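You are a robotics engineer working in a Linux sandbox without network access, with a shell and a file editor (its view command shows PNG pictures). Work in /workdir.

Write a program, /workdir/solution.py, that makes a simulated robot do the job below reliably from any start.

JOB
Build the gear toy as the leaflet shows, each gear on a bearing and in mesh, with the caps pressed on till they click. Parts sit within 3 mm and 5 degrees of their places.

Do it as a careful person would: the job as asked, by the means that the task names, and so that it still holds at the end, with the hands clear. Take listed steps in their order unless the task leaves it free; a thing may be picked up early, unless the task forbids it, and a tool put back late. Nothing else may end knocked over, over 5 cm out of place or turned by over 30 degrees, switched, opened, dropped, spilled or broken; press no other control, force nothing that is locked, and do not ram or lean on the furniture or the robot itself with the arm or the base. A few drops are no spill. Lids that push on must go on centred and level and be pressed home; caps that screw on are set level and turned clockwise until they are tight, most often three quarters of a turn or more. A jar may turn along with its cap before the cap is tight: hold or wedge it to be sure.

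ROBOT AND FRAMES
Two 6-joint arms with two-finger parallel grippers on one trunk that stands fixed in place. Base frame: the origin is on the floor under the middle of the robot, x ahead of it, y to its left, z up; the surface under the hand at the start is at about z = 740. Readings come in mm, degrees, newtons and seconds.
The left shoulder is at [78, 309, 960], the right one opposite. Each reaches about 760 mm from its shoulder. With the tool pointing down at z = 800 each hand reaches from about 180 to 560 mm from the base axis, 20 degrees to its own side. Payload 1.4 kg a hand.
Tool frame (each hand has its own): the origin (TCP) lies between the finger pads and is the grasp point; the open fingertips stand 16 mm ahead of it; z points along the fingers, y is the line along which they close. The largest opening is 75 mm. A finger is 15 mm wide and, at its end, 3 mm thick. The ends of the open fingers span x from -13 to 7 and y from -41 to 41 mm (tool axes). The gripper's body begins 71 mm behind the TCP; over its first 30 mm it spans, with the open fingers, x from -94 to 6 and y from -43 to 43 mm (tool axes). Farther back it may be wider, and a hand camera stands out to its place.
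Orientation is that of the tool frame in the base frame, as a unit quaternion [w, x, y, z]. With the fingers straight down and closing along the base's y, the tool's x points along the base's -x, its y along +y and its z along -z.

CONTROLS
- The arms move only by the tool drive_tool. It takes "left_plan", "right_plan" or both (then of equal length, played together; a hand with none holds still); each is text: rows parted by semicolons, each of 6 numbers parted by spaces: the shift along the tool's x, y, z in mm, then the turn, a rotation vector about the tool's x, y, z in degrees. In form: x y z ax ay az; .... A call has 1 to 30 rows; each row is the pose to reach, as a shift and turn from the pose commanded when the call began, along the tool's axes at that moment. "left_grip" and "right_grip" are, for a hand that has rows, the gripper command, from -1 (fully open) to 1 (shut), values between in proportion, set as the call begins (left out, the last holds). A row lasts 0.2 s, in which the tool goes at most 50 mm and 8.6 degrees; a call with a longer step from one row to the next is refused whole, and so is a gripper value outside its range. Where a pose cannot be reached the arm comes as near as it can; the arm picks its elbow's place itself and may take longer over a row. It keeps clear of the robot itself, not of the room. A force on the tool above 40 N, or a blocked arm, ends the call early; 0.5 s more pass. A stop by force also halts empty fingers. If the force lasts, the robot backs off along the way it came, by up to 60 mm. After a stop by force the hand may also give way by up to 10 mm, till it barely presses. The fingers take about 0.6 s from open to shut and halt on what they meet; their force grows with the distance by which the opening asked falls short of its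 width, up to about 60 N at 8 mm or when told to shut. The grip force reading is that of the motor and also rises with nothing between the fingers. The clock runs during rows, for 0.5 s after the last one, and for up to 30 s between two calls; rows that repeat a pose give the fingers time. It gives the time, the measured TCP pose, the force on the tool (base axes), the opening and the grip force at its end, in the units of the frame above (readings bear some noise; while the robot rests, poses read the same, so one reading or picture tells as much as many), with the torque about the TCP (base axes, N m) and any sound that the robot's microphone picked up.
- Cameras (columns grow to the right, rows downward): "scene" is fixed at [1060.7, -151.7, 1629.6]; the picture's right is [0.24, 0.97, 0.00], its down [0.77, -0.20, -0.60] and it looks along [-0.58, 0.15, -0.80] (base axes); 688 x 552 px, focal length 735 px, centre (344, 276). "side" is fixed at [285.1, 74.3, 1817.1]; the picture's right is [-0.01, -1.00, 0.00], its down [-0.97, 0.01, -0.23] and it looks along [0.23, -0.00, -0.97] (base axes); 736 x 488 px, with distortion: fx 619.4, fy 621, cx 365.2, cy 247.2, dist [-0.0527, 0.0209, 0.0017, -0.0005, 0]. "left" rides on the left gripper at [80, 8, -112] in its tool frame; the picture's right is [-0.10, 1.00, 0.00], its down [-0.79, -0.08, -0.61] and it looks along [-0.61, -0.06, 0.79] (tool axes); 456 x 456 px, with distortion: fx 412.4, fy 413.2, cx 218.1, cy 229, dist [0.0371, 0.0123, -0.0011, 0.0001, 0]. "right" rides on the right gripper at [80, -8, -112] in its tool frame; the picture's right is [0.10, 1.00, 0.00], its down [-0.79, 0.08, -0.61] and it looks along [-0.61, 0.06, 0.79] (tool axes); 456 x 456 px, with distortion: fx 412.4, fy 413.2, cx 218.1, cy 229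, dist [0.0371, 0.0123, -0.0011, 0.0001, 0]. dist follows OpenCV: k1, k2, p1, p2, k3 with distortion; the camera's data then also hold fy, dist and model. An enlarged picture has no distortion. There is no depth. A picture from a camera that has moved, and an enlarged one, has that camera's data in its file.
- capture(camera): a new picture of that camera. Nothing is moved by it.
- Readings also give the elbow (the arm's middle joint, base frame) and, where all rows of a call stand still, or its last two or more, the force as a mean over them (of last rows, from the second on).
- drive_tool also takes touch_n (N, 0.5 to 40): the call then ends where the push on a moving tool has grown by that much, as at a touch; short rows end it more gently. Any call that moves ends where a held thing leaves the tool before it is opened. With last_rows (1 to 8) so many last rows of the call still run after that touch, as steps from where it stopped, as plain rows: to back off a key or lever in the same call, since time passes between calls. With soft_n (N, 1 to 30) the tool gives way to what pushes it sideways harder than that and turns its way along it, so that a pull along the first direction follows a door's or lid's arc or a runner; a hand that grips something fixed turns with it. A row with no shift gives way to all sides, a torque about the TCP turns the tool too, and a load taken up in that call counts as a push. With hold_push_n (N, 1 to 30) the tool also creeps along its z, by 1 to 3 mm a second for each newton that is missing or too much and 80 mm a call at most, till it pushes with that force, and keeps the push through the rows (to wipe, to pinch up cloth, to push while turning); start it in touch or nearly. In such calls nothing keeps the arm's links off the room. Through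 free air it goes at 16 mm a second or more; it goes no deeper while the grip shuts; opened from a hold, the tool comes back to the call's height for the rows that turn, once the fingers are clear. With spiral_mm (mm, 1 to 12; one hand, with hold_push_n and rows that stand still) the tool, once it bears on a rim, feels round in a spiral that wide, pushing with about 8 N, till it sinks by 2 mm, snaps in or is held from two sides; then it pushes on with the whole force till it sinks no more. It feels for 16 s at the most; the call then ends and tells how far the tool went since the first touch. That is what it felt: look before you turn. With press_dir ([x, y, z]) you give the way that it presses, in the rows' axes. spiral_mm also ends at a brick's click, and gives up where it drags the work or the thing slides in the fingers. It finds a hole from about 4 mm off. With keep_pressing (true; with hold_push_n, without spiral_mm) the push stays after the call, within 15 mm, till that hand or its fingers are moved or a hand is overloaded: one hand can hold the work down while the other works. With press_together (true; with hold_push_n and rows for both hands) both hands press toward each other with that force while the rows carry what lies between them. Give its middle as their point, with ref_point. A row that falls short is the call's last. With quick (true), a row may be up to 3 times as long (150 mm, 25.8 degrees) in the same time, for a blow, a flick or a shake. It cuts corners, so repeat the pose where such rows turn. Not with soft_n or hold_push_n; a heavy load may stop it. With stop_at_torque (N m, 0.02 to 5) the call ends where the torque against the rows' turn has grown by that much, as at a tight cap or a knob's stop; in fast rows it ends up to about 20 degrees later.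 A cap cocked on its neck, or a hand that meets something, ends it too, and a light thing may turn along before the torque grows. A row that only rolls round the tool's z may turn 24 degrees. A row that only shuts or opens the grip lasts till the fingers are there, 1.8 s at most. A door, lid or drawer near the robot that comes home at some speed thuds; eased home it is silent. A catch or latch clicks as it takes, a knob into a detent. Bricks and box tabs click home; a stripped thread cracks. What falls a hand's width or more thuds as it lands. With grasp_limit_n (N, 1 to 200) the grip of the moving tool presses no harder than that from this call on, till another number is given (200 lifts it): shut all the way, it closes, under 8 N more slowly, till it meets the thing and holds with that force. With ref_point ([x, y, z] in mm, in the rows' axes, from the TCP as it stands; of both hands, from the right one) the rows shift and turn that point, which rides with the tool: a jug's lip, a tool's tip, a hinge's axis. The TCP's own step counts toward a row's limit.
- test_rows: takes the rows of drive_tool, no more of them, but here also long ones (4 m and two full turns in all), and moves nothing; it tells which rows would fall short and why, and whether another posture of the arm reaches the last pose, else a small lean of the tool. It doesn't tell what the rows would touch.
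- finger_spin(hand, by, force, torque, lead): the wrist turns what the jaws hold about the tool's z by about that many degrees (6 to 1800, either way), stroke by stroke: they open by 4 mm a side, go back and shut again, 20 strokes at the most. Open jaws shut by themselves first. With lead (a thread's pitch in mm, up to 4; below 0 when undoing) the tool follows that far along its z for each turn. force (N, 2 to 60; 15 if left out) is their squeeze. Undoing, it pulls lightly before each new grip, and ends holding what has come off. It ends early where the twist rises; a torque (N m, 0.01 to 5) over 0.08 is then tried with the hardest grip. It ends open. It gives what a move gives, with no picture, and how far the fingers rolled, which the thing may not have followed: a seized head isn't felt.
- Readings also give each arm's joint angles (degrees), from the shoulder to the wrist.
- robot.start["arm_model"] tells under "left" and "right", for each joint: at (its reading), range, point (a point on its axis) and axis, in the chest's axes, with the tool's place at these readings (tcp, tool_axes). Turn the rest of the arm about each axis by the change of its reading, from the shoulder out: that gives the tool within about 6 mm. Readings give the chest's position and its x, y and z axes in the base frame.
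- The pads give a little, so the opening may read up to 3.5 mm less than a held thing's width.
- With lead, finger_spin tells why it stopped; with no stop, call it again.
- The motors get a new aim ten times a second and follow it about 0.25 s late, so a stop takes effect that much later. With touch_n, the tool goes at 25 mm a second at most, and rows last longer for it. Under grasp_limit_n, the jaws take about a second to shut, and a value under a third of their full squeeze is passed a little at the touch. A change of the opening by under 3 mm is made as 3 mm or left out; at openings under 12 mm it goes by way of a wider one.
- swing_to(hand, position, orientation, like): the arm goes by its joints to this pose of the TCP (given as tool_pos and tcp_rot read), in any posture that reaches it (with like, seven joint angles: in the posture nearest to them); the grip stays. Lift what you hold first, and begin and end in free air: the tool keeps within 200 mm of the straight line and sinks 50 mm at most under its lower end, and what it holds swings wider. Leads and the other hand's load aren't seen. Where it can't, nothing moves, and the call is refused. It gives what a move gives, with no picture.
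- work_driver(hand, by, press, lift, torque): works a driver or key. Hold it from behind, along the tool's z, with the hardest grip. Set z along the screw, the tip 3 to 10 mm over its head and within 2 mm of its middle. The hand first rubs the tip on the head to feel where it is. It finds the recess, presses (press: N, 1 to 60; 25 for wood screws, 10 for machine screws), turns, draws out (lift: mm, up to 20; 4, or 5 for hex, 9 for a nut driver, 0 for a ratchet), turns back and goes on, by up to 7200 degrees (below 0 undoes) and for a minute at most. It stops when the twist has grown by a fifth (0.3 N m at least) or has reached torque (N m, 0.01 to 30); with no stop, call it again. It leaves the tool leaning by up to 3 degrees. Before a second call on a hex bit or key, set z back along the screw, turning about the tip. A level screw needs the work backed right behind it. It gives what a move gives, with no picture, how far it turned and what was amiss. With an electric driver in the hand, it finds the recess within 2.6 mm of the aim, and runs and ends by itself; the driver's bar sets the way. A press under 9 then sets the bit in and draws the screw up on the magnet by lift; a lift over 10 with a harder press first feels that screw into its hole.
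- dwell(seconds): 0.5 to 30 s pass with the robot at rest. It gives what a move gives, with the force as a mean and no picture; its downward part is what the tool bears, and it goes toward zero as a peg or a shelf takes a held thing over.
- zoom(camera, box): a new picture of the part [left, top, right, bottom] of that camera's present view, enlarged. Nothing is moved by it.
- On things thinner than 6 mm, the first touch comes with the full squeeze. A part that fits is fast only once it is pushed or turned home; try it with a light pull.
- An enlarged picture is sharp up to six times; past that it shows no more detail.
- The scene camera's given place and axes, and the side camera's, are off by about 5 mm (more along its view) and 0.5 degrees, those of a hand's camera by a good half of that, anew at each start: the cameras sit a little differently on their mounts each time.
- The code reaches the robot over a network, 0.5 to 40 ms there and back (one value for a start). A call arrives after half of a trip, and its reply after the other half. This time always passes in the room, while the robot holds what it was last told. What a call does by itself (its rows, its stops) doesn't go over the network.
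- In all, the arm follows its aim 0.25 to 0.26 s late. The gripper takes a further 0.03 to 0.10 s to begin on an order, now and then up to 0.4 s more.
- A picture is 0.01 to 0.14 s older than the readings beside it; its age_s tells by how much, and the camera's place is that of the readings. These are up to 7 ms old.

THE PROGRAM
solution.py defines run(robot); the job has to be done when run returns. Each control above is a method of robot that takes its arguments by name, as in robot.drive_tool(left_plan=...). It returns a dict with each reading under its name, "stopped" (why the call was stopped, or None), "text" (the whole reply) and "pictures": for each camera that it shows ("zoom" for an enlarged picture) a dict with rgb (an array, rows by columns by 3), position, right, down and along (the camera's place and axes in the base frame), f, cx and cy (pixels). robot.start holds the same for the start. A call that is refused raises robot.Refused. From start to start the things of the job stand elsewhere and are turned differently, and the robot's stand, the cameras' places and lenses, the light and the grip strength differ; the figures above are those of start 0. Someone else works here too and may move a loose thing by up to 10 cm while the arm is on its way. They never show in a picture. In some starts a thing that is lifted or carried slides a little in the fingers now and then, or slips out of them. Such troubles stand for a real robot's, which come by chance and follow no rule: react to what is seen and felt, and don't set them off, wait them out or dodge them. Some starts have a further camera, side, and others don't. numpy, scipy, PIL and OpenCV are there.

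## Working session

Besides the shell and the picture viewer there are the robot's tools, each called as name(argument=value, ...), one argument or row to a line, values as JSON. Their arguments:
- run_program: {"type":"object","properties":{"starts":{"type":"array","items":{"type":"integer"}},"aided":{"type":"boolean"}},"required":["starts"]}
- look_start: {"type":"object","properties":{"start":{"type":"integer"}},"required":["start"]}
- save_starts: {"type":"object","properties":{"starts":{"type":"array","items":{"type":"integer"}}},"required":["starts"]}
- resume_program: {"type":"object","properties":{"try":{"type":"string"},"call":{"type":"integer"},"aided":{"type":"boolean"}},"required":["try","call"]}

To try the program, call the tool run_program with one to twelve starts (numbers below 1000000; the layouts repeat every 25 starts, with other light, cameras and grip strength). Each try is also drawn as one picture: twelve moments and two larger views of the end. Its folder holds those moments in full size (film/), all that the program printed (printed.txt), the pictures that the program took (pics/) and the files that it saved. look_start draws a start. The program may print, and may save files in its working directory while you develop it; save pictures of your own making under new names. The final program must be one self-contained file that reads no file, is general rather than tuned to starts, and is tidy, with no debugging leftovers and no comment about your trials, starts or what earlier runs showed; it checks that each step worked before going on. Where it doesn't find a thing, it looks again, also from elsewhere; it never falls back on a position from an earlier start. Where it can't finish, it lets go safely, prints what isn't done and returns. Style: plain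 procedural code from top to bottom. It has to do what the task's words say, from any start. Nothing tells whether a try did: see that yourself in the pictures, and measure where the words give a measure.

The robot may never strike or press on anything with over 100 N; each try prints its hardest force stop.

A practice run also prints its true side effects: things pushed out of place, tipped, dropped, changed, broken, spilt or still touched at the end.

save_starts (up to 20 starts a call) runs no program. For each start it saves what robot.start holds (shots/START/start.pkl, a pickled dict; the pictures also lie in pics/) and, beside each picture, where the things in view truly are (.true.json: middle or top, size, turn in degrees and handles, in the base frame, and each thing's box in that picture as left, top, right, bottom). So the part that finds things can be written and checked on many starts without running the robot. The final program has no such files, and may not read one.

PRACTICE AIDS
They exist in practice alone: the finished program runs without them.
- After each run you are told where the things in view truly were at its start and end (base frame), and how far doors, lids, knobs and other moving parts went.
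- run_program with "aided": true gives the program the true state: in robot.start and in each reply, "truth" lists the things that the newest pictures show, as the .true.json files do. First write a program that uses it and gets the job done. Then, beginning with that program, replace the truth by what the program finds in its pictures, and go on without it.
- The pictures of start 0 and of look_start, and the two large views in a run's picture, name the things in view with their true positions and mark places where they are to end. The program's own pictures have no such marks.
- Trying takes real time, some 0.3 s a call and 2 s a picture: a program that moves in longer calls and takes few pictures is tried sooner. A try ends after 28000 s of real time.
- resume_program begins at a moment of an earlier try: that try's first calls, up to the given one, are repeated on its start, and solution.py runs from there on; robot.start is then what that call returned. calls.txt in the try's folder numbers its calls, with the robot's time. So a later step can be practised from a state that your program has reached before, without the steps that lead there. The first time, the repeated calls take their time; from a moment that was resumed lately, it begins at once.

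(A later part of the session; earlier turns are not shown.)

View /workdir/runs/027_start2/film.png

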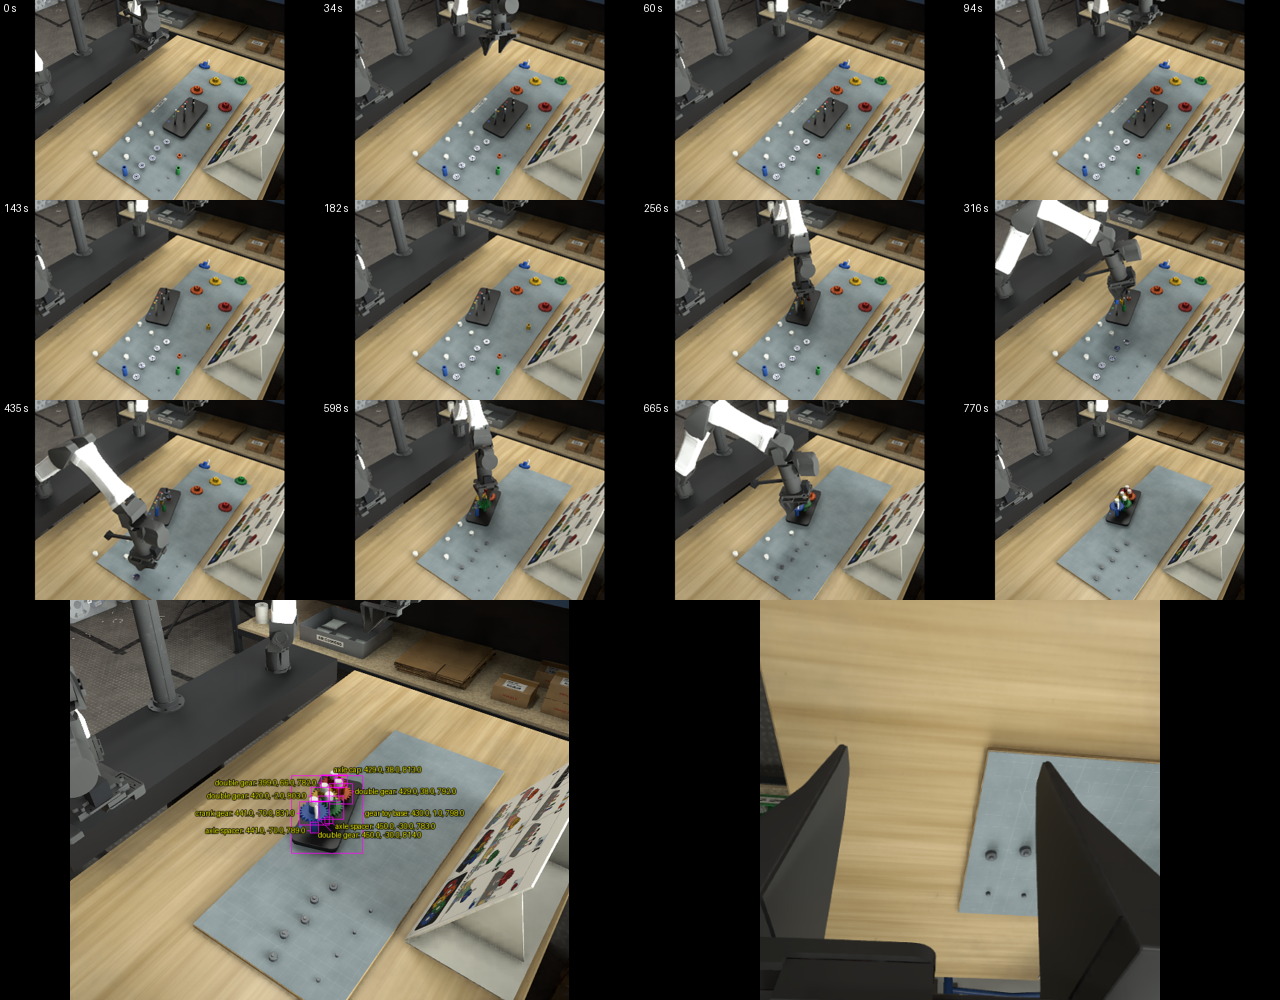

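```bash
cd /workdir && cat src/a_math.py src/b_arm.py src/c_shapes.py
```

```text
"""Builds the gear toy: spacers, bearings, gears and caps go onto the five axles in the leaflet's order."""
import cv2
import numpy as np
from scipy.ndimage import distance_transform_edt
from scipy.optimize import least_squares
from scipy.spatial import ConvexHull
from scipy.spatial.transform import Rotation

cv2.setNumThreads(1)
inv = np.linalg.inv
norm = np.linalg.norm
UP = np.array([0.0, 0.0, 1.0])
HANDS = ("right", "left")


# ---------------------------------------------------------------- poses (4 x 4, mm and degrees)

def turn(vector):
    return Rotation.from_rotvec(np.radians(np.asarray(vector, float))).as_matrix()


def turn_of(R):
    return np.degrees(Rotation.from_matrix(R).as_rotvec())


def euler(order, *angles):
    """Turns about the named axes, each riding on the one before; the angles may be arrays."""
    R = np.eye(3)
    for name, angle in zip(order, angles):
        K, a = np.cross(np.eye(3), np.eye(3)["XYZ".index(name)]), np.radians(angle)[..., None, None]
        R = R @ (np.eye(3) + np.sin(a) * K + (1 - np.cos(a)) * (K @ K))
    return R


def pose(p=(0, 0, 0), R=np.eye(3)):
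    p = np.asarray(p, float)
    T = np.zeros(np.broadcast_shapes(p.shape[:-1], R.shape[:-2]) + (4, 4))
    T[..., :3, :3], T[..., :3, 3], T[..., 3, 3] = R, p, 1
    return T


def apply(T, P):
    return np.asarray(P, float) @ np.swapaxes(T[..., :3, :3], -1, -2) + (T[:3, 3] if T.ndim == 2 else T[:, None, :3, 3])


def unit(v):
    return v / np.maximum(norm(v, axis=-1, keepdims=True), 1e-9)


def wrap(angle, period=360.0):
    return (angle + period / 2) % period - period / 2


def nudged(T, x):
    """T shifted by x[:3] and turned about its origin by x[3:], both along the base's axes."""
    return pose(T[:3, 3] + x[:3], turn(x[3:]) @ T[:3, :3])


def shifted(T, d):
    return pose(T[..., :3, 3] + d, T[..., :3, :3])


def offset(T, T0):
    return np.concatenate([T[..., :3, 3] - T0[..., :3, 3], turn_of(T[..., :3, :3] @ np.swapaxes(T0[..., :3, :3], -1, -2))], -1)


def turn_between(a, b):
    """The least rotation that takes the unit vector a to b."""
    axis = np.cross(a, b)
    return turn(unit(axis) * np.degrees(np.arctan2(norm(axis), a @ b)))


def heading(v):
    return np.degrees(np.arctan2(v[..., 1], v[..., 0]))


def lean(T):
    return np.degrees(np.arccos(np.clip(T[..., 2, 2], -1, 1)))


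def facing(yaw, pitch, roll=0.0):
    """Tool orientation: straight down at pitch 0; a positive pitch swings the fingers out toward the heading yaw."""
    return euler("ZYZ", yaw, 180.0 - np.asarray(pitch), roll)


# ---------------------------------------------------------------- the arms' geometry

LINK_TO_TOOL = np.array([[0.0, 0, 1], [0, 1, 0], [-1, 0, 0]])
USED_JOINTS = [0, 1, 3, 4, 5, 6]


def arm_from_model(start, hand):
    """Link lengths and limits, with the joints counted as: swing, three bends (downward), side bend, roll."""
    model, chest = start["arm_model"][hand], np.array(start["chest position"], float)
    at, span, point, axis = (np.array(model[k], float)[USED_JOINTS] for k in ("at", "range", "point", "axis"))
    point += chest
    tool = pose(model["tcp"] + chest, Rotation.from_matrix(np.array(model["tool_axes"]).T).as_matrix())
    wrist = point[4] + axis[4] * ((point[5] - point[4]) @ axis[4])
    arm = dict(hand=hand, foot=np.r_[point[0, :2], point[1, 2]], shoulder=norm(point[1, :2] - point[0, :2]),
               links=norm(np.diff([point[1], point[2], point[3], wrist], axis=0), axis=1),
               tip=(tool[:3, 3] - wrist) @ tool[:3, :3], limits=np.tile([-360.0, 360.0], (6, 1)))
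    q = inverse(arm, tool)[0]
    side = euler("ZY", q[0], q[1:4].sum())
    arm["sign"] = np.sign((axis * [UP, side[:, 1], side[:, 1], side[:, 1], side[:, 2], tool[:3, 2]]).sum(1))
    arm["zero"] = q - arm["sign"] * at
    arm["limits"] = np.sort(span * arm["sign"][:, None] + arm["zero"][:, None], axis=1)
    return arm


def forward(arm, q):
    bends = np.radians(np.cumsum(q[..., 1:4], -1))
    out, swing = arm["shoulder"] + np.cos(bends) @ arm["links"], np.radians(q[..., 0])
    wrist = arm["foot"] + np.stack([out * np.cos(swing), out * np.sin(swing), -np.sin(bends) @ arm["links"]], -1)
    R = euler("Z", q[..., 0]) @ euler("YZX", q[..., 1:4].sum(-1), q[..., 4], q[..., 5]) @ LINK_TO_TOOL
    return pose(wrist + R @ arm["tip"], R)


def inverse(arm, T):
    """Joint angles for tool poses, and the margin (mm of reach or degrees of a joint) that they leave."""
    wrist = T[..., :3, 3] - T[..., :3, :3] @ arm["tip"] - arm["foot"]
    swing = heading(wrist)
    M = euler("Z", -swing) @ T[..., :3, :3] @ LINK_TO_TOOL.T
    last = np.arctan2(-M[..., 2, 0], M[..., 0, 0])
    a, b, c = arm["links"]
    out, down = norm(wrist[..., :2], axis=-1) - arm["shoulder"] - c * np.cos(last), -wrist[..., 2] - c * np.sin(last)
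    span = np.hypot(out, down)
    elbow = np.arccos(np.clip((span ** 2 - a * a - b * b) / (2 * a * b), -1, 1))
    first = np.arctan2(down, out) - np.arctan2(b * np.sin(elbow), a + b * np.cos(elbow))
    q = np.stack([swing, *np.degrees([first, elbow, last - first - elbow, np.arcsin(np.clip(M[..., 1, 0], -1, 1)),
                                      np.arctan2(-M[..., 1, 2], M[..., 1, 1])])], -1)
    return q, np.minimum(a + b - span, np.minimum(q - arm["limits"][:, 0], arm["limits"][:, 1] - q).min(-1))


def bent(arm, q, elbow):
    """The joint angles q brought inside their ranges, with the elbow bent by at least so many degrees."""
    q = q + np.maximum(elbow - q[..., 2:3], 0) * (0, -0.5, 1, -0.5, 0, 0)
    return np.clip(q, arm["limits"][:, 0] + 1, arm["limits"][:, 1] - 1)


def truly(arm, T):
    """Where the tool really is when the motors read T."""
    return shifted(forward(arm, inverse(arm, T)[0] + arm["error"][:6]), arm["error"][6:])


def as_read(arm, T):
    """What the motors read when the tool really is at T."""
    return forward(arm, inverse(arm, shifted(T, -arm["error"][6:]))[0] - arm["error"][:6])


def reach_margin(arm, T):
    return np.minimum(inverse(arm, shifted(T, -arm["error"][6:]))[1], inverse(arm, as_read(arm, T))[1])


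# ---------------------------------------------------------------- the shapes of the toy and of the hand
# A shape lists its edges as rings (x, y, radius, z, weight), tubes (x, y, radius, z0, z1, weight) and
# lines (from, to, weight), and what blocks the view as solids (x, y, radius, z0, z1) and convex hulls.

COLOURS = ("red", "orange", "yellow", "green", "blue")
STEP = 11.0
AXLES = np.array([((i - 2) * 35.5, 10.25 if i % 2 else -10.25, 54.0 + STEP * i) for i in range(5)])
PLATE_TOP, COLLAR_TOP, MAT_THICKNESS = 15.65, 17.5, 9.0
PLATE = np.array([(sx * 96.3 + 13.7 * np.cos(a), sy * 36.3 + 13.7 * np.sin(a))
                  for k, (sx, sy) in enumerate([(1, 1), (-1, 1), (-1, -1), (1, -1)])
                  for a in np.radians(90 * k + np.linspace(0, 90, 4))])
WHEEL_PITCH, PINION_PITCH = 360 / 22, 360 / 10
HANDLE = (19.3, 0.0, 24.6)


def hull(points):
    return np.unique(ConvexHull(points).equations.round(5), axis=0)


def base_shape():
    shape = dict(rings=[], tubes=[], lines=[], solids=[])
    for x, y, top in AXLES:
        shape["rings"] += [(x, -40.0, 5.04, PLATE_TOP + 0.1, 1.5), (x, y, 2.73, top, 1.5), (x, y, 3.97, top - 1.94, 1),
                           (x, y, 7.9, COLLAR_TOP, 0.5)]
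        shape["tubes"] += [(x, y, 3.97, COLLAR_TOP, top - 1.94, 1)]
        shape["solids"] += [(x, y, 3.97, PLATE_TOP, top - 1.94), (x, y, 2.73, PLATE_TOP, top)]
    levels = ((PLATE - 0.94 * np.sign(PLATE), PLATE_TOP, 0.4), (PLATE, PLATE_TOP - 0.94, 0.4), (PLATE, 7.0, 1))
    shape["lines"] = [((*p, z), (*q, z), weight) for outline, z, weight in levels for p, q in zip(outline, np.roll(outline, 1, 0))]
    shape["hulls"] = [hull([(*p, z) for outline, z, _ in levels for p in outline])]
    return shape


def spacer_shape(height):
    h = height / 2 - 0.43
    rings = [(0, 0, r, side * (h - drop), weight) for side in (-1, 1) for r, drop, weight in ((8.06, 0, 1.2), (4.13, 0.4, 1))]
    return dict(rings=rings, tubes=[(0, 0, 8.06, -h, h, 1.5)], solids=[(0, 0, 8.06, 0.4 - h, h - 0.4)])


def bearing_shape():
    rings = [(0, 0, r, side * z, weight) for side in (-1, 1)
             for r, z, weight in ((11, 3.0, 1), (8.83, 3.47, 1), (5.94, 3.09, 1), (4.04, 3.49, 0.7))]
    return dict(rings=rings, tubes=[(0, 0, 11, -3.0, 3.0, 1.5)], solids=[(0, 0, 11, -3.0, 3.0)])


def cap_shape():
    return dict(rings=[(0, 0, 9, -6.7, 1), (0, 0, 9, 5, 1), (0, 0, 7, 7, 1), (0, 0, 4.1, -6.8, 1.5)],
                tubes=[(0, 0, 9, -6.7, 5, 1.5)], solids=[(0, 0, 9, -6.7, 5), (0, 0, 7, 0, 7)])


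def teeth(count, profile, low, high):
    """Edges of a ring of teeth; the profile gives (radius, half width) from the root to the tip."""
    lines = []
    for R in euler("Z", np.arange(count) * 360 / count):
        for side in (-1, 1):
            flank = [R @ (r, side * w, high) for r, w in profile]
            lines += [(p, q, 1) for p, q in zip(flank, flank[1:])]
        lines.append((R @ (profile[-1][0], 0, low), R @ (profile[-1][0], 0, high), 0.5))
    return lines


def wheel_shape():
    return dict(rings=[(0, 0, 24.15, -5, 1), (0, 0, 4.24, 12.08, 2)], solids=[(0, 0, 25.5, -13, -5.1), (0, 0, 9, -13, 12)],
                lines=teeth(22, [(24.15, 2.09), (27.1, 1.59), (29.5, 0.56)], -12.24, -5))


def gear_shape(crank):
    shape = wheel_shape()
    if crank:
        x, y, top = HANDLE
        shape["rings"] += [(0, 0, 10.36, 12.5, 1), (0, 0, 10.36, -5, 0.5), (x, y, 4.44, top - 1.5, 1), (x, y, 2.96, top, 1),
                           (x, y, 3.47, -5, 1)]
        shape["tubes"] = [(0, 0, 10.36, -5, 12.5, 1), (x, y, 4.44, top - 13, top - 1.5, 1), (x, y, 3.47, -5, 7, 1)]
        shape["solids"] += [(0, 0, 10.36, -13, 12), (x, y, 3.47, -5, top), (x, y, 4.44, top - 13, top - 1.5)]
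    else:
        shape["lines"] += teeth(10, [(9, 0.47), (12.16, 0.49), (14.6, 0.25)], -5, 12.78)
        shape["rings"] += [(0, 0, 9, 13, 1)]
        shape["solids"] += [(0, 0, 12, -13, 9)]
    return shape


def make_kinds():
    """For each kind of part: its size, the width that the fingers take it by and how far down they may reach."""
    kinds = {"bearing": dict(sort="bearing", colour=None, radius=11.0, height=7.0, grip=22.0, depth=7.5, shape=bearing_shape()),
             "cap": dict(sort="cap", colour=None, radius=9.0, height=14.0, grip=18.0, depth=10.5, shape=cap_shape())}
    for i, colour in enumerate(COLOURS):
        kinds[colour + " gear"] = dict(sort="gear", colour=colour, radius=29.5, height=26.0, grip=20.7 if i == 4 else 29.2,
                                       depth=15.0, shape=gear_shape(i == 4), crank=i == 4)
        if i:
            kinds[colour + " spacer"] = dict(sort="spacer", colour=colour, radius=7.9, height=STEP * i, grip=15.8, depth=17.0,
                                             shape=spacer_shape(STEP * i))
    for name, kind in kinds.items():
        kind.update(name=name, bulk=[(0, 0, kind["radius"], -kind["height"] / 2, kind["height"] / 2)])
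        if kind["sort"] == "gear":
            kind["bulk"] = [(0, 0, 29.5, -13, -5), (0, 0, kind["grip"] / 2, -5, 13)] + [(*HANDLE[:2], 4.5, -5, HANDLE[2])] * kind["crank"]
    return kinds


def bulk_points(solids, T):
    """For each of the solids, points round its two ends."""
    ring = euler("Z", np.arange(0, 360, 22.5))[:, :, 0]
    return [apply(T, np.concatenate([r * ring + (x, y, z) for z in ends])) for x, y, r, *ends in solids]


def toy_shape(fitted):
    """The base with the parts that are on it. Of the gears, which may turn, only the hubs' edges count."""
    shape = {key: list(items) for key, items in BASE_SHAPE.items()}
    for part in fitted:
        own = dict(part["shape"], lines=[])
        if part["sort"] == "gear":
            own = dict(solids=part["bulk"], rings=[ring for ring in own["rings"] if ring[0] == 0 and ring[3] > 0])
        for key, items in own.items():
            for x, y, r, *rest in items:
                heights = 1 if key == "rings" else 2
                shape[key].append((*apply(part["seat"], (x, y, 0))[:2], r, *np.add(rest[:heights], part["seat"][2, 3]), *rest[heights:]))
    return shape


def finger_outline(width):
    """The edges of the fingers as the hand's camera sees them, in the tool frame."""
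    edges = [((6.2, 3.47, 11.6), (6.2, 7.6, -11.4), 1), ((6.2, 7.6, -11.4), (6.2, 21.8, -45.3), 1),
             ((6.2, 0, 15.7), (6.2, 2.74, 15.7), 4), ((4.2, 0, 15.7), (-6.8, 0.07, 15.7), 1),
             ((-6.8, 0.07, 15.7), (-20.8, 0.25, -0.3), 1), ((-20.8, 0.25, -0.3), (-40.8, 1.56, -25.3), 1)]
    return dict(lines=[(*(np.add([p, q], (0, width / 2, 0)) * (1, side, 1)), weight) for p, q, weight in edges for side in (-1, 1)])


def finger_pieces(width):
    levels = [(-6, 3.2, 16), (-29, 7.6, -11), (-47, 16, -31), (-66, 22, -46), (-95, 24.5, -53)]
    slices = [np.array([(x, width / 2 + y, z) for x in (front, 7) for y in (0, thick)]) for front, thick, z in levels]
    return [np.r_[a, b] * (1, side, 1) for a, b in zip(slices, slices[1:]) for side in (-1, 1)]


def box(xs, ys, zs):
    return np.array([(x, y, z) for z in zs for x in xs for y in ys], float)


def hand_shape(width):
    pieces = finger_pieces(width) + [box((-95, 7), (-65, 65), (-53, -90))]
    return dict(hulls=[hull(piece) for piece in pieces])


def hand_points(width):
    """Points all over the fingers, the gripper's body and its camera, in the tool frame."""
    pieces = [(piece, (4, 1, 5)) for piece in finger_pieces(width)[:2]] + [(piece, (6, 2, 3)) for piece in finger_pieces(width)[2:]]
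    pieces += [(box((-95, 7), (-45, 45), (-56, -88)), (9, 8, 2)), (box((7, 72), (-20, 20), (-116, -128)), (6, 4, 2)),
               (box((72, 100), (-22, 22), (-106, -135)), (4, 5, 3))]
    points = []
    for corners, counts in pieces:
        u, v, w = (np.linspace([1, 0], [0, 1], max(n, 2)) for n in counts)
        points.append(np.einsum("ka,ib,jc,abcd->kijd", w, u, v, corners.reshape(2, 2, 2, 3)).reshape(-1, 3))
    return np.unique(np.concatenate(points).round(1), axis=0)


BASE_SHAPE, WHEEL_SHAPE = base_shape(), wheel_shape()
KINDS = make_kinds()
```

```bash
cd /workdir && cat src/d_vision.py src/e_motion.py src/f_calibrate.py
```

```text
# ---------------------------------------------------------------- fitting shapes to the edges in pictures

def project(view, P):
    X = (np.asarray(P, float) - view["T"][:3, 3]) @ view["T"][:3, :3]
    return X[..., :2] / np.maximum(X[..., 2:], 1.0) * view["f"] + view["centre"]


def ray(view, uv):
    d = (np.asarray(uv, float) - view["centre"]) / view["f"]
    return unit(np.concatenate([d, np.ones(d.shape[:-1] + (1,))], -1) @ view["T"][:3, :3].T)


def on_level(view, P, z):
    """The point at height z that lies on the line of sight through P."""
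    eye = view["T"][:3, 3]
    return eye + (P - eye) * (z - eye[2]) / (P[2] - eye[2])


def lookup(image, uv):
    return cv2.remap(image, uv.astype(np.float32), None, cv2.INTER_LINEAR, borderMode=cv2.BORDER_CONSTANT)


def edge_field(view, blur):
    """Edges as vectors at twice their angle, in units of the picture's grain."""
    if blur not in view["fields"]:
        lab = cv2.GaussianBlur(cv2.cvtColor(view["rgb"].astype(np.float32) / 255, cv2.COLOR_RGB2Lab), (0, 0), blur)
        gx, gy = cv2.Sobel(lab, cv2.CV_32F, 1, 0, scale=1 / 8), cv2.Sobel(lab, cv2.CV_32F, 0, 1, scale=1 / 8)
        c, s = (cv2.transform(a, np.float32([[1, 0.6, 0.6]])) for a in (gx * gx - gy * gy, 2 * gx * gy))
        size = np.sqrt(np.hypot(c, s)) + 1e-6
        grain = max(2 * float(np.percentile(size[::3, ::3], 30)), 0.5 / blur)
        view["fields"][blur] = np.dstack([c, s]) / (size * grain)[..., None]
    return view["fields"][blur]


def doubled(normal):
    return np.c_[normal[:, 0] ** 2 - normal[:, 1] ** 2, 2 * normal[:, 0] * normal[:, 1]]


def strength(view, blur, uv, normal, steps):
    """The strength of edges that run across the normals, at the given steps along them."""
    v = lookup(edge_field(view, blur), uv[:, None] + steps[None, :, None] * normal[:, None])
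    return np.maximum((v * doubled(normal)[:, None]).sum(2), 0) ** 2 / (np.hypot(v[..., 0], v[..., 1]) + 1e-6)


def squash(g):
    return g * g / (g * g + 4.0)


def edge_points(shape, eye, spacing):
    """Points on a shape's edges, with their directions and weights."""
    found, lines = [], list(shape.get("lines", ()))
    for x, y, r, z, weight in shape.get("rings", ()):
        n = int(np.clip(2 * np.pi * r / spacing, 10, 100))
        a = (np.arange(n) + 0.5) * 2 * np.pi / n
        found.append(np.stack(np.broadcast_arrays(x + r * np.cos(a), y + r * np.sin(a), z, -np.sin(a), np.cos(a), 0, weight), 1))
    for x, y, r, z0, z1, weight in shape.get("tubes", ()):
        distance = np.hypot(eye[0] - x, eye[1] - y)
        if distance > 1.5 * r:
            for a in np.arctan2(eye[1] - y, eye[0] - x) + np.array([-1, 1]) * np.arccos(r / distance):
                lines.append((*((x + r * np.cos(a), y + r * np.sin(a), z) for z in (z0, z1)), weight))
    if lines:
        p, q, weight = (np.array(column, float) for column in zip(*lines))
        length = norm(q - p, axis=1)
        n = np.clip(length / spacing, 1, 60).astype(int)
        i = np.repeat(np.arange(len(n)), n)
        t = (np.arange(n.sum()) - (np.cumsum(n) - n)[i] + 0.5) / n[i]
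        found.append(np.c_[p[i] + t[:, None] * (q - p)[i], unit(q - p)[i], (weight * np.minimum(1, length / spacing))[i]])
    return np.concatenate(found)


def hidden(shape, T, grow, P, eye):
    """Which of the points P the shape, placed at T and grown by a margin, hides from the eye."""
    P, eye = apply(inv(T), P), apply(inv(T), eye)
    D = np.where(np.abs(eye - P) < 1e-6, 1e-6, eye - P)
    blocked = np.zeros(len(P), bool)
    if "solids" in shape:
        x, y, r, z0, z1 = np.array(shape["solids"], float).T[:, :, None]
        u, v = P[:, 0] - x, P[:, 1] - y
        a, b = D[:, 0] ** 2 + D[:, 1] ** 2, u * D[:, 0] + v * D[:, 1]
        root = np.sqrt(np.maximum(b * b - a * (u * u + v * v - (r + grow) ** 2), 0))
        t0, t1 = (z0 - grow - P[:, 2]) / D[:, 2], (z1 + grow - P[:, 2]) / D[:, 2]
        enter, leave = np.maximum((-b - root) / a, np.minimum(t0, t1)), np.minimum((-b + root) / a, np.maximum(t0, t1))
        blocked |= (np.maximum(enter, 0) < np.minimum(leave, 1)).any(0)
    for planes in shape.get("hulls", ()):
        slope = planes[:, :3] @ D.T + 1e-9
        t = (grow - planes[:, :3] @ P.T - planes[:, 3:]) / slope
        blocked |= np.where(slope < 0, t, 0).max(0) < np.where(slope > 0, t, 1).min(0).clip(None, 1)
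    return blocked


def in_sight(view, P, others=()):
    eye, uv = view["T"][:3, 3], project(view, P)
    seen = ((P - eye) @ view["T"][:3, 2] > 20) & (uv > 3).all(1) & (uv < np.array(view["rgb"].shape[1::-1]) - 4).all(1)
    for other in (*view["blockers"], *others):
        seen[seen] = ~hidden(*other, P[seen], eye)
    return seen


def visible_edges(view, shape, T, others=()):
    eye = view["T"][:3, 3]
    edges = edge_points(shape, apply(inv(T), eye), 5.0 * max(norm(T[:3, 3] - eye), 60) / view["f"])
    P = apply(T, edges[:, :3])
    across = np.abs((edges[:, 3:6] @ T[:3, :3].T * unit(P - eye)).sum(1)) < 0.99
    return edges[across & in_sight(view, P, [(shape, T, -0.12), *others])]


def edges_in_picture(view, T, edges):
    P = apply(T, edges[:, :3])
    uv = project(view, P)
    along = unit(project(view, P + 0.1 * edges[:, 3:6] @ T[:3, :3].T) - uv)
    return P, uv, np.c_[-along[:, 1], along[:, 0]]


def edge_score(view, T, edges):
    """The share of the edges that the picture bears out, 0 to 1."""
    if len(edges) < 8:
        return 0.0
    blur = view["blur"]
    g = strength(view, blur, *edges_in_picture(view, T, edges)[1:], blur * np.array([-0.8, 0, 0.8, -3.5, 3.5]))
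    on, off = g[:, :3].max(1), g[:, 3:].mean(1)
    return float(np.average(squash(on) * np.clip(1.5 * (1 - off / (on + 1e-6)), 0, 1), weights=edges[:, 6]))


def best_shifts(view, shape, T, reach, others=(), count=2):
    """(score, pose) of the best matches when the shape is slid across the picture by up to reach mm."""
    edges, eye = visible_edges(view, shape, T, others), view["T"][:3, 3]
    if len(edges) < 12:
        return []
    if "coarse" not in view:
        field = cv2.resize(edge_field(view, 2.4), None, fx=0.5, fy=0.5, interpolation=cv2.INTER_AREA)
        size = norm(field, axis=2, keepdims=True) + 1e-6
        view["coarse"] = field / size * squash(size)
    pad = int(np.clip(reach * view["f"] / norm(T[:3, 3] - eye) / 2, 2, 90))
    _, uv, normal = edges_in_picture(view, T, edges)
    ij = (uv / 2 + 0.25).astype(int)
    low, high = ij.min(0), ij.max(0) + 1
    template = np.zeros((high[1] - low[1], high[0] - low[0], 2), np.float32)
    np.add.at(template, (ij[:, 1] - low[1], ij[:, 0] - low[0]), doubled(normal) * edges[:, 6:] / edges[:, 6].sum())
    field = cv2.copyMakeBorder(view["coarse"], pad, pad, pad, pad, cv2.BORDER_CONSTANT)
    scores = cv2.matchTemplate(np.ascontiguousarray(field[low[1]:high[1] + 2 * pad, low[0]:high[0] + 2 * pad]), template, cv2.TM_CCORR)
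    rows, cols = np.nonzero(scores == cv2.dilate(scores, np.ones((5, 5), np.uint8)))
    middle, found = project(view, T[:3, 3]), []
    for k in np.argsort(-scores[rows, cols])[:count]:
        R = turn_between(ray(view, middle), ray(view, middle + 2 * (np.array([cols[k], rows[k]]) - pad)))
        found.append((float(scores[rows[k], cols[k]]), pose(eye + R @ (T[:3, 3] - eye), T[:3, :3])))
    return found


def match_edges(view, T, edges, width):
    """For each edge point: the distance in pixels to the nearest edge seen, its weight, and its slope by the pose."""
    P, uv, normal = edges_in_picture(view, T, edges)
    steps = np.arange(-np.ceil(width) - 1, np.ceil(width) + 1.5)
    g = strength(view, view["blur"] if width < 5 else 1.6, uv, normal, steps)
    before, here, after = g[:, :-2], g[:, 1:-1], g[:, 2:]
    merit = ((here >= before) & (here > after)) * np.sqrt(here) * squash(here) * np.exp(-2 * (steps[1:-1] / width) ** 2)
    best = np.arange(len(g)), merit.argmax(1)
    before, here, after, found = before[best], here[best], after[best], merit[best] > 0
    miss = steps[1:-1][best[1]] + 0.5 * (before - after) / np.minimum(before - 2 * here + after, -1e-6)
    X = (P - view["T"][:3, 3]) @ view["T"][:3, :3]
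    slope = np.c_[normal, -(normal * X[:, :2]).sum(1) / X[:, 2]] * (view["f"] / X[:, 2:]) @ view["T"][:3, :3].T
    return miss * found, edges[:, 6] * squash(here) * found, np.c_[slope, np.radians(np.cross(P - T[:3, 3], slope))]


def refine(views, shape, T, prior, sigma, others=(), widths=(10, 7, 5, 3, 2.5, 2)):
    """Pulls the pose T onto the edges, held to the pose prior within sigma. Returns pose, score and information."""
    info = held = np.diag(1 / np.square(sigma, dtype=float))
    for width in widths:
        edges = [visible_edges(view, shape, T, others) for view in views]
        matches = [match_edges(view, T, e, width) for view, e in zip(views, edges) if len(e) >= 8]
        if not matches:
            return T, 0.0, held
        miss, weight, slope = (np.concatenate(column) for column in zip(*matches))
        step = np.zeros(6)
        for scale in (width / 2, width / 3, width / 4, width / 4):
            robust = weight / (1 + ((miss - slope @ step) / scale) ** 2) ** 2 / max(width / 2, 1) ** 2
            info = slope.T @ (slope * robust[:, None]) + held
            step = np.linalg.solve(info, slope.T @ (robust * miss) + held @ offset(prior, T))
        T = nudged(T, step)
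    return T, float(np.average([edge_score(v, T, e) for v, e in zip(views, edges)], weights=[len(e) + 1e-6 for e in edges])), info


def search(view, shape, guesses, reach, sigma, others=(), tries=3, widths=(10, 7, 5, 3, 2.5, 2)):
    """The best fit that starts from any of the guessed poses, each slid by up to reach mm."""
    starts = sorted((s for T in guesses for s in best_shifts(view, shape, T, reach, others, max(1, tries // len(guesses)))), key=lambda s: -s[0])
    fits = [refine([view], shape, T, T, sigma, others, widths) for _, T in starts[:tries]]
    return max(fits, key=lambda fit: fit[1], default=(guesses[0], 0.0, np.eye(6)))


# ---------------------------------------------------------------- moving the arms and taking pictures

DEAD_BAND = np.array([0.05, 0.22, 0.25, 0.35, 0.3, 0.3])


class Trouble(Exception):
    """A step did not work out."""


def camera_pose(picture):
    axes = np.array([picture["right"], picture["down"], picture["along"]], float).T
    return pose(picture["position"], Rotation.from_matrix(axes).as_matrix())


def listen(arm, reply):
    arm["clicked"] = arm.get("clicked") or "snap" in reply["text"] or "click" in reply["text"]
    return reply


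def take_readings(arm, reply):
    hand = arm["hand"]
    arm["read"] = pose(reply[hand + "_tool_pos"], Rotation.from_quat(np.roll(reply[hand + "_tcp_rot"], -1)).as_matrix())
    arm["tool"] = truly(arm, arm["read"])
    arm["width"], arm["force"] = reply[hand + "_grip_width"], np.array(reply[hand + "_force"], float)
    return listen(arm, reply)


def set_up_arm(robot, hand):
    arm = arm_from_model(robot.start, hand)
    picture = robot.start["pictures"][hand]
    arm.update(robot=robot, side=np.sign(arm["foot"][1]), error=np.zeros(9), trim=np.zeros(3), held=None,
               lens=dict(f=picture["f"], centre=np.array([picture["cx"], picture["cy"]]), size=np.array(picture["rgb"].shape[1::-1])))
    take_readings(arm, robot.start)
    arm["aim"] = arm["read"]
    arm["mount"] = arm["finger_mount"] = arm["given_mount"] = inv(arm["read"]) @ camera_pose(picture)
    return arm


def rest(arm):
    return take_readings(arm, arm["robot"].dwell(seconds=0.5))


def swing(arm, T):
    """A free move by the joints."""
    aim = as_read(arm, T)
    try:
        reply = arm["robot"].swing_to(hand=arm["hand"], position=aim[:3, 3].tolist(),
                                      orientation=np.roll(Rotation.from_matrix(aim[:3, :3]).as_quat(), 1).tolist())
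    except arm["robot"].Refused as refusal:
        raise Trouble("the %s arm cannot swing there (%s)" % (arm["hand"], refusal))
    take_readings(arm, reply)
    arm["aim"] = arm["read"] if reply["stopped"] else aim
    if reply["stopped"]:
        raise Trouble("the %s arm was stopped: %s" % (arm["hand"], reply["stopped"]))
    rest(arm)


def drive(arm, aims, speed, **options):
    """Sends the arm's aim along straight lines through the given poses (as read), at speed mm/s."""
    rows, last = [], arm["aim"]
    for aim in aims:
        step = offset(aim, last)
        count = int(np.ceil(max(norm(step[:3]) / (0.2 * speed), norm(step[3:]) / np.clip(0.1 * speed, 2, 7), 1)))
        rows += [nudged(last, step * k / count) for k in range(1, count + 1)]
        last = aim
    rows = forward(arm, bent(arm, inverse(arm, np.array(rows))[0], 11))
    for first in range(0, len(rows), 30):
        moves = inv(arm["aim"]) @ rows[first:first + 30]
        plan = ";".join(" ".join("%.3f" % v for v in row) for row in offset(moves, np.eye(4)))
        try:
            reply = take_readings(arm, arm["robot"].drive_tool(**{arm["hand"] + "_plan": plan}, **options))
        except arm["robot"].Refused as refusal:
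            raise Trouble("the %s arm refuses the move (%s)" % (arm["hand"], refusal))
        if reply["stopped"] or "out of reach" in reply["text"]:
            arm["aim"] = arm["read"]
            break
        arm["aim"] = arm["aim"] @ moves[-1]
    return reply


def aim_for(arm, T):
    """The aim with which the tool comes to rest at the true pose T, allowing for the joints' friction and sag."""
    q, now = inverse(arm, as_read(arm, T))[0], inverse(arm, arm["read"])[0]
    return shifted(forward(arm, q + DEAD_BAND * np.clip((q - now) / 0.25, -1, 1)), arm["trim"])


def move(arm, path, speed=120.0, within=12.0, **options):
    """Moves the tool through true poses in free air, and on toward the last till it is within so many mm."""
    *path, T = np.array(path, float).reshape(-1, 4, 4)
    for _ in range(4):
        reply = drive(arm, [shifted(as_read(arm, step), arm["trim"]) for step in path] + [aim_for(arm, T)], speed, **options)
        path, miss = [], (T - arm["tool"])[:3, 3]
        if reply["stopped"] or norm(miss) > 25:
            break
        if norm(miss * (1, 1, 0.6)) < within:
            return
        arm["trim"] = np.clip(arm["trim"] + miss * (0.7 if norm(miss) > 3 else 0.25), -15, 15)
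    if reply["stopped"] or norm(miss) > max(within, 5):
        arm["trim"] = np.zeros(3)
        raise Trouble("the %s arm did not get where it was sent (%s)" % (arm["hand"], reply["stopped"] or "%.0f mm short" % norm(miss)))


def grip_option(arm, width):
    return {arm["hand"] + "_grip": float(np.clip(1 - width / 37.5, -1, 1))}


def set_fingers(arm, width, **options):
    return drive(arm, [arm["aim"]], 50, **grip_option(arm, width), **options)


def place_view(arm, view):
    """Gives a picture its true camera pose, and the hand as something that blocks its sight."""
    view["tool"] = truly(arm, view["read"])
    view["T"], view["blockers"] = view["tool"] @ arm["mount"], [(hand_shape(view["width"]), view["tool"], 0.5)]
    return view


def picture(arm, middle=None, half=0.0):
    """The hand camera's whole view, or the part within half mm of the point middle, enlarged."""
    lens = arm["lens"]
    corners = np.r_[0, 0, lens["size"]]
    if middle is not None:
        camera = dict(lens, T=arm["tool"] @ arm["mount"])
        side = np.clip(half * lens["f"] / norm(middle - camera["T"][:3, 3]), lens["size"][0] / 12, lens["size"].min() / 2)
        uv = np.clip(project(camera, middle), side, lens["size"] - side)
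        corners = np.r_[uv - side, uv + side]
    shot = listen(arm, arm["robot"].zoom(camera=arm["hand"], box=[int(v) for v in corners]))["pictures"]["zoom"]
    return place_view(arm, dict(rgb=np.ascontiguousarray(shot["rgb"]), f=float(shot["f"]), centre=np.array([shot["cx"], shot["cy"]]) - 0.5,
                                read=camera_pose(shot) @ inv(arm["given_mount"]), width=arm["width"], fields={}, blur=0.9))


def parking(cell, arm):
    return pose(arm["foot"] * (1, 1, 0) + (200, arm["side"] * 130, cell["table"] + 250), facing(0, 0))


def take_over(cell, arm):
    """Sends the other arm out of the way."""
    other = cell["arms"]["left" if arm["hand"] == "right" else "right"]
    if norm(offset(other["tool"], parking(cell, other))[:3]) > 40:
        if "mat" in cell:
            travel(cell, other, parking(cell, other))
        else:
            swing(other, parking(cell, other))


# ---------------------------------------------------------------- finding the base and calibrating on it

GRID_ORIGIN, GRID_SIZE = np.array([120.0, -660.0]), (720, 1320)


def top_down(view, z, scale):
    """The picture laid onto the level z (rows along x, columns along y, scale mm a cell), and where it is valid."""
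    x, y = (GRID_ORIGIN[k] + np.arange(0, GRID_SIZE[k], scale) for k in (0, 1))
    P = np.stack(np.broadcast_arrays(x[:, None], y[None, :], z), -1)
    coarse = P[::4, ::4]
    valid = in_sight(view, coarse.reshape(-1, 3)).reshape(coarse.shape[:2]).astype(np.uint8)
    valid = cv2.erode(valid, np.ones((2, 2), np.uint8), anchor=(0, 0)).repeat(4, 0).repeat(4, 1)[:len(x), :len(y)]
    return lookup(view["rgb"], project(view, P)), valid > 0


def guess_base(view, z):
    """Poses at which the dark plate could lie in this picture."""
    image, valid = top_down(view, z + PLATE_TOP, 4)
    grey = image.max(2).astype(np.float32)
    dark = np.where(grey < 0.5 * np.percentile(grey[valid], 70), 1.0, -1.0).astype(np.float32) * valid
    found = []
    for yaw in range(0, 180, 6):
        outline = PLATE @ euler("Z", yaw)[:2, :2].T
        template = np.zeros((81, 81), np.float32)
        for grow, value in ((1.25, -1), (1.0, 1)):
            cv2.fillConvexPoly(template, np.int32(np.round(40 + outline[:, ::-1] * grow / 4)), value)
        fit = cv2.filter2D(dark, -1, template, borderType=cv2.BORDER_CONSTANT) - cv2.filter2D(np.maximum(-dark, 0), -1, np.abs(template), borderType=cv2.BORDER_CONSTANT)
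        _, score, _, (col, row) = cv2.minMaxLoc(fit)
        found.append((score, yaw, np.r_[GRID_ORIGIN + 4 * np.array([row, col]), z]))
    return [pose(p, euler("Z", yaw + flip)) for _, yaw, p in sorted(found, key=lambda f: -f[0])[:3] for flip in (0, 180)]


def fit_base_from_afar(view, guesses, reach, shape=BASE_SHAPE, others=()):
    return search(view, shape, guesses, reach, (25, 25, 25, 5, 5, 5), others, tries=6, widths=(16, 12, 10, 7, 5, 3, 2.5, 2))


def find_base(cell, arm):
    """Looks over the middle of the table, from several places if need be. Returns the view and the fit."""
    for x, y in ((330, 60), (330, -60), (330, 180), (400, 0), (260, 0), (330, 320)):
        swing(arm, pose((x, arm["side"] * y, cell["table"] + 260), facing(0, 5)))
        view = picture(arm)
        fit = fit_base_from_afar(view, guess_base(view, cell["table"] + MAT_THICKNESS), 20)
        if fit[1] > 0.5 and len(visible_edges(view, BASE_SHAPE, fit[0])) > 120:
            return view, fit
    raise Trouble("the toy's base is not to be seen")


def fit_mount(arm, views):
    """Moves the camera on its mount till the fingers appear where the pictures show them."""
    rgb = np.mean([view["rgb"] for view in views], 0).astype(np.uint8)
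    view = dict(views[0], rgb=rgb, T=arm["given_mount"], blockers=[], fields={})
    view.pop("coarse", None)
    T, score, _ = search(view, finger_outline(view["width"]), [np.eye(4)], 9, (10, 10, 10, 0.01, 0.01, 0.01))
    if score > 0.6:
        arm["finger_mount"] = shifted(arm["given_mount"], -T[:3, 3])
    return score > 0.6


def fit_joint_errors(cell, sightings):
    """Finds the offsets of the joints with which all sightings put the base at one level place."""
    arms, start = list(cell["arms"].values()), cell["base"]

    def unpack(x):
        for arm, values in zip(arms, x[4:].reshape(2, 12)):
            arm["error"], arm["mount"] = values[:9], pose(R=turn(values[9:])) @ arm["finger_mount"]
        return pose(start[:3, 3] + x[:3], euler("Z", heading(start[:3, 0]) + x[3]))

    def misses(x):
        base = unpack(x)
        rows = [weight @ offset(truly(arm, read) @ arm["mount"] @ seen, base) for arm, read, seen, weight in sightings]
        return np.r_[np.concatenate(rows), x[4:] / np.tile([1, 1.5, 2, 4, 4, 4, 15, 15, 15, 0.3, 0.3, 0.3], 2), (base[2, 3] - cell["table"] - MAT_THICKNESS) / 6]

    cell["base"] = unpack(least_squares(misses, np.r_[np.zeros(4), arms[0]["error"], np.zeros(3), arms[1]["error"], np.zeros(3)], loss="soft_l1").x)


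def calibration_poses(cell, arm, count):
    """Poses that look at the base from safe heights, as unlike each other in the joints as can be."""
    target = apply(cell["base"], (0, 0, 30))
    toward = heading(target - arm["foot"])
    yaw, pitch, roll, distance = (a.ravel() for a in np.meshgrid(toward + np.arange(-75, 76, 15), np.arange(-10, 46, 5), (-30, 0, 30), (280, 340, 400)))
    R = facing(yaw, pitch, roll)
    poses = pose(target - (R @ (arm["mount"] @ np.r_[0, -0.22, 0.97, 0])[:3]) * distance[:, None] - R @ arm["mount"][:3, 3], R)
    q, margin = inverse(arm, poses)[0], reach_margin(arm, poses)
    lowest = apply(poses, hand_points(75))[..., 2].min(1)
    good = (margin > 6) & (lowest > cell["table"] + 165) & (poses[:, 1, 3] * arm["side"] > -90) & (poses[:, 0, 3] > 260) & (poses[:, 0, 3] < 620)
    q, poses, chosen = q[good], poses[good], [inverse(arm, arm["tool"])[0]]
    for _ in range(count):
        k = norm(q[:, None] - np.array(chosen), axis=2).min(1).argmax()
        chosen.append(q[k])
    tour = [chosen.pop(0)]
    while chosen:
        tour.append(chosen.pop(int(norm(np.array(chosen) - tour[-1], axis=1).argmin())))
    return forward(arm, np.array(tour[1:]))


def calibrate(cell):
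    """Learns how each hand's camera sits and how far the joints' readings are off."""
    sightings = []
    for arm in cell["arms"].values():
        take_over(cell, arm)
        view, fit = find_base(cell, arm)
        cell.setdefault("base", fit[0])
        views, count = [], 0
        for T in [*calibration_poses(cell, arm, 7), None]:
            views.append(view)
            mounted = fit_mount(arm, views)
            if fit[1] > 0.45:
                spread = inv(fit[2]) + np.diag([1.0, 1.0, 1.0, 0.25, 0.25, 0.25]) ** 2
                sightings.append((arm, view["read"], inv(view["T"]) @ fit[0], np.linalg.cholesky(inv(spread)).T))
                fit_joint_errors(cell, sightings)
                count += 1
            if T is not None:
                swing(arm, T)
                view = picture(arm)
                fit = fit_base_from_afar(view, [cell["base"]], 30)
        if count < 4 or not mounted:
            raise Trouble("the %s hand's camera could not be calibrated" % arm["hand"])
    cell["table"] = cell["base"][2, 3] - MAT_THICKNESS
```

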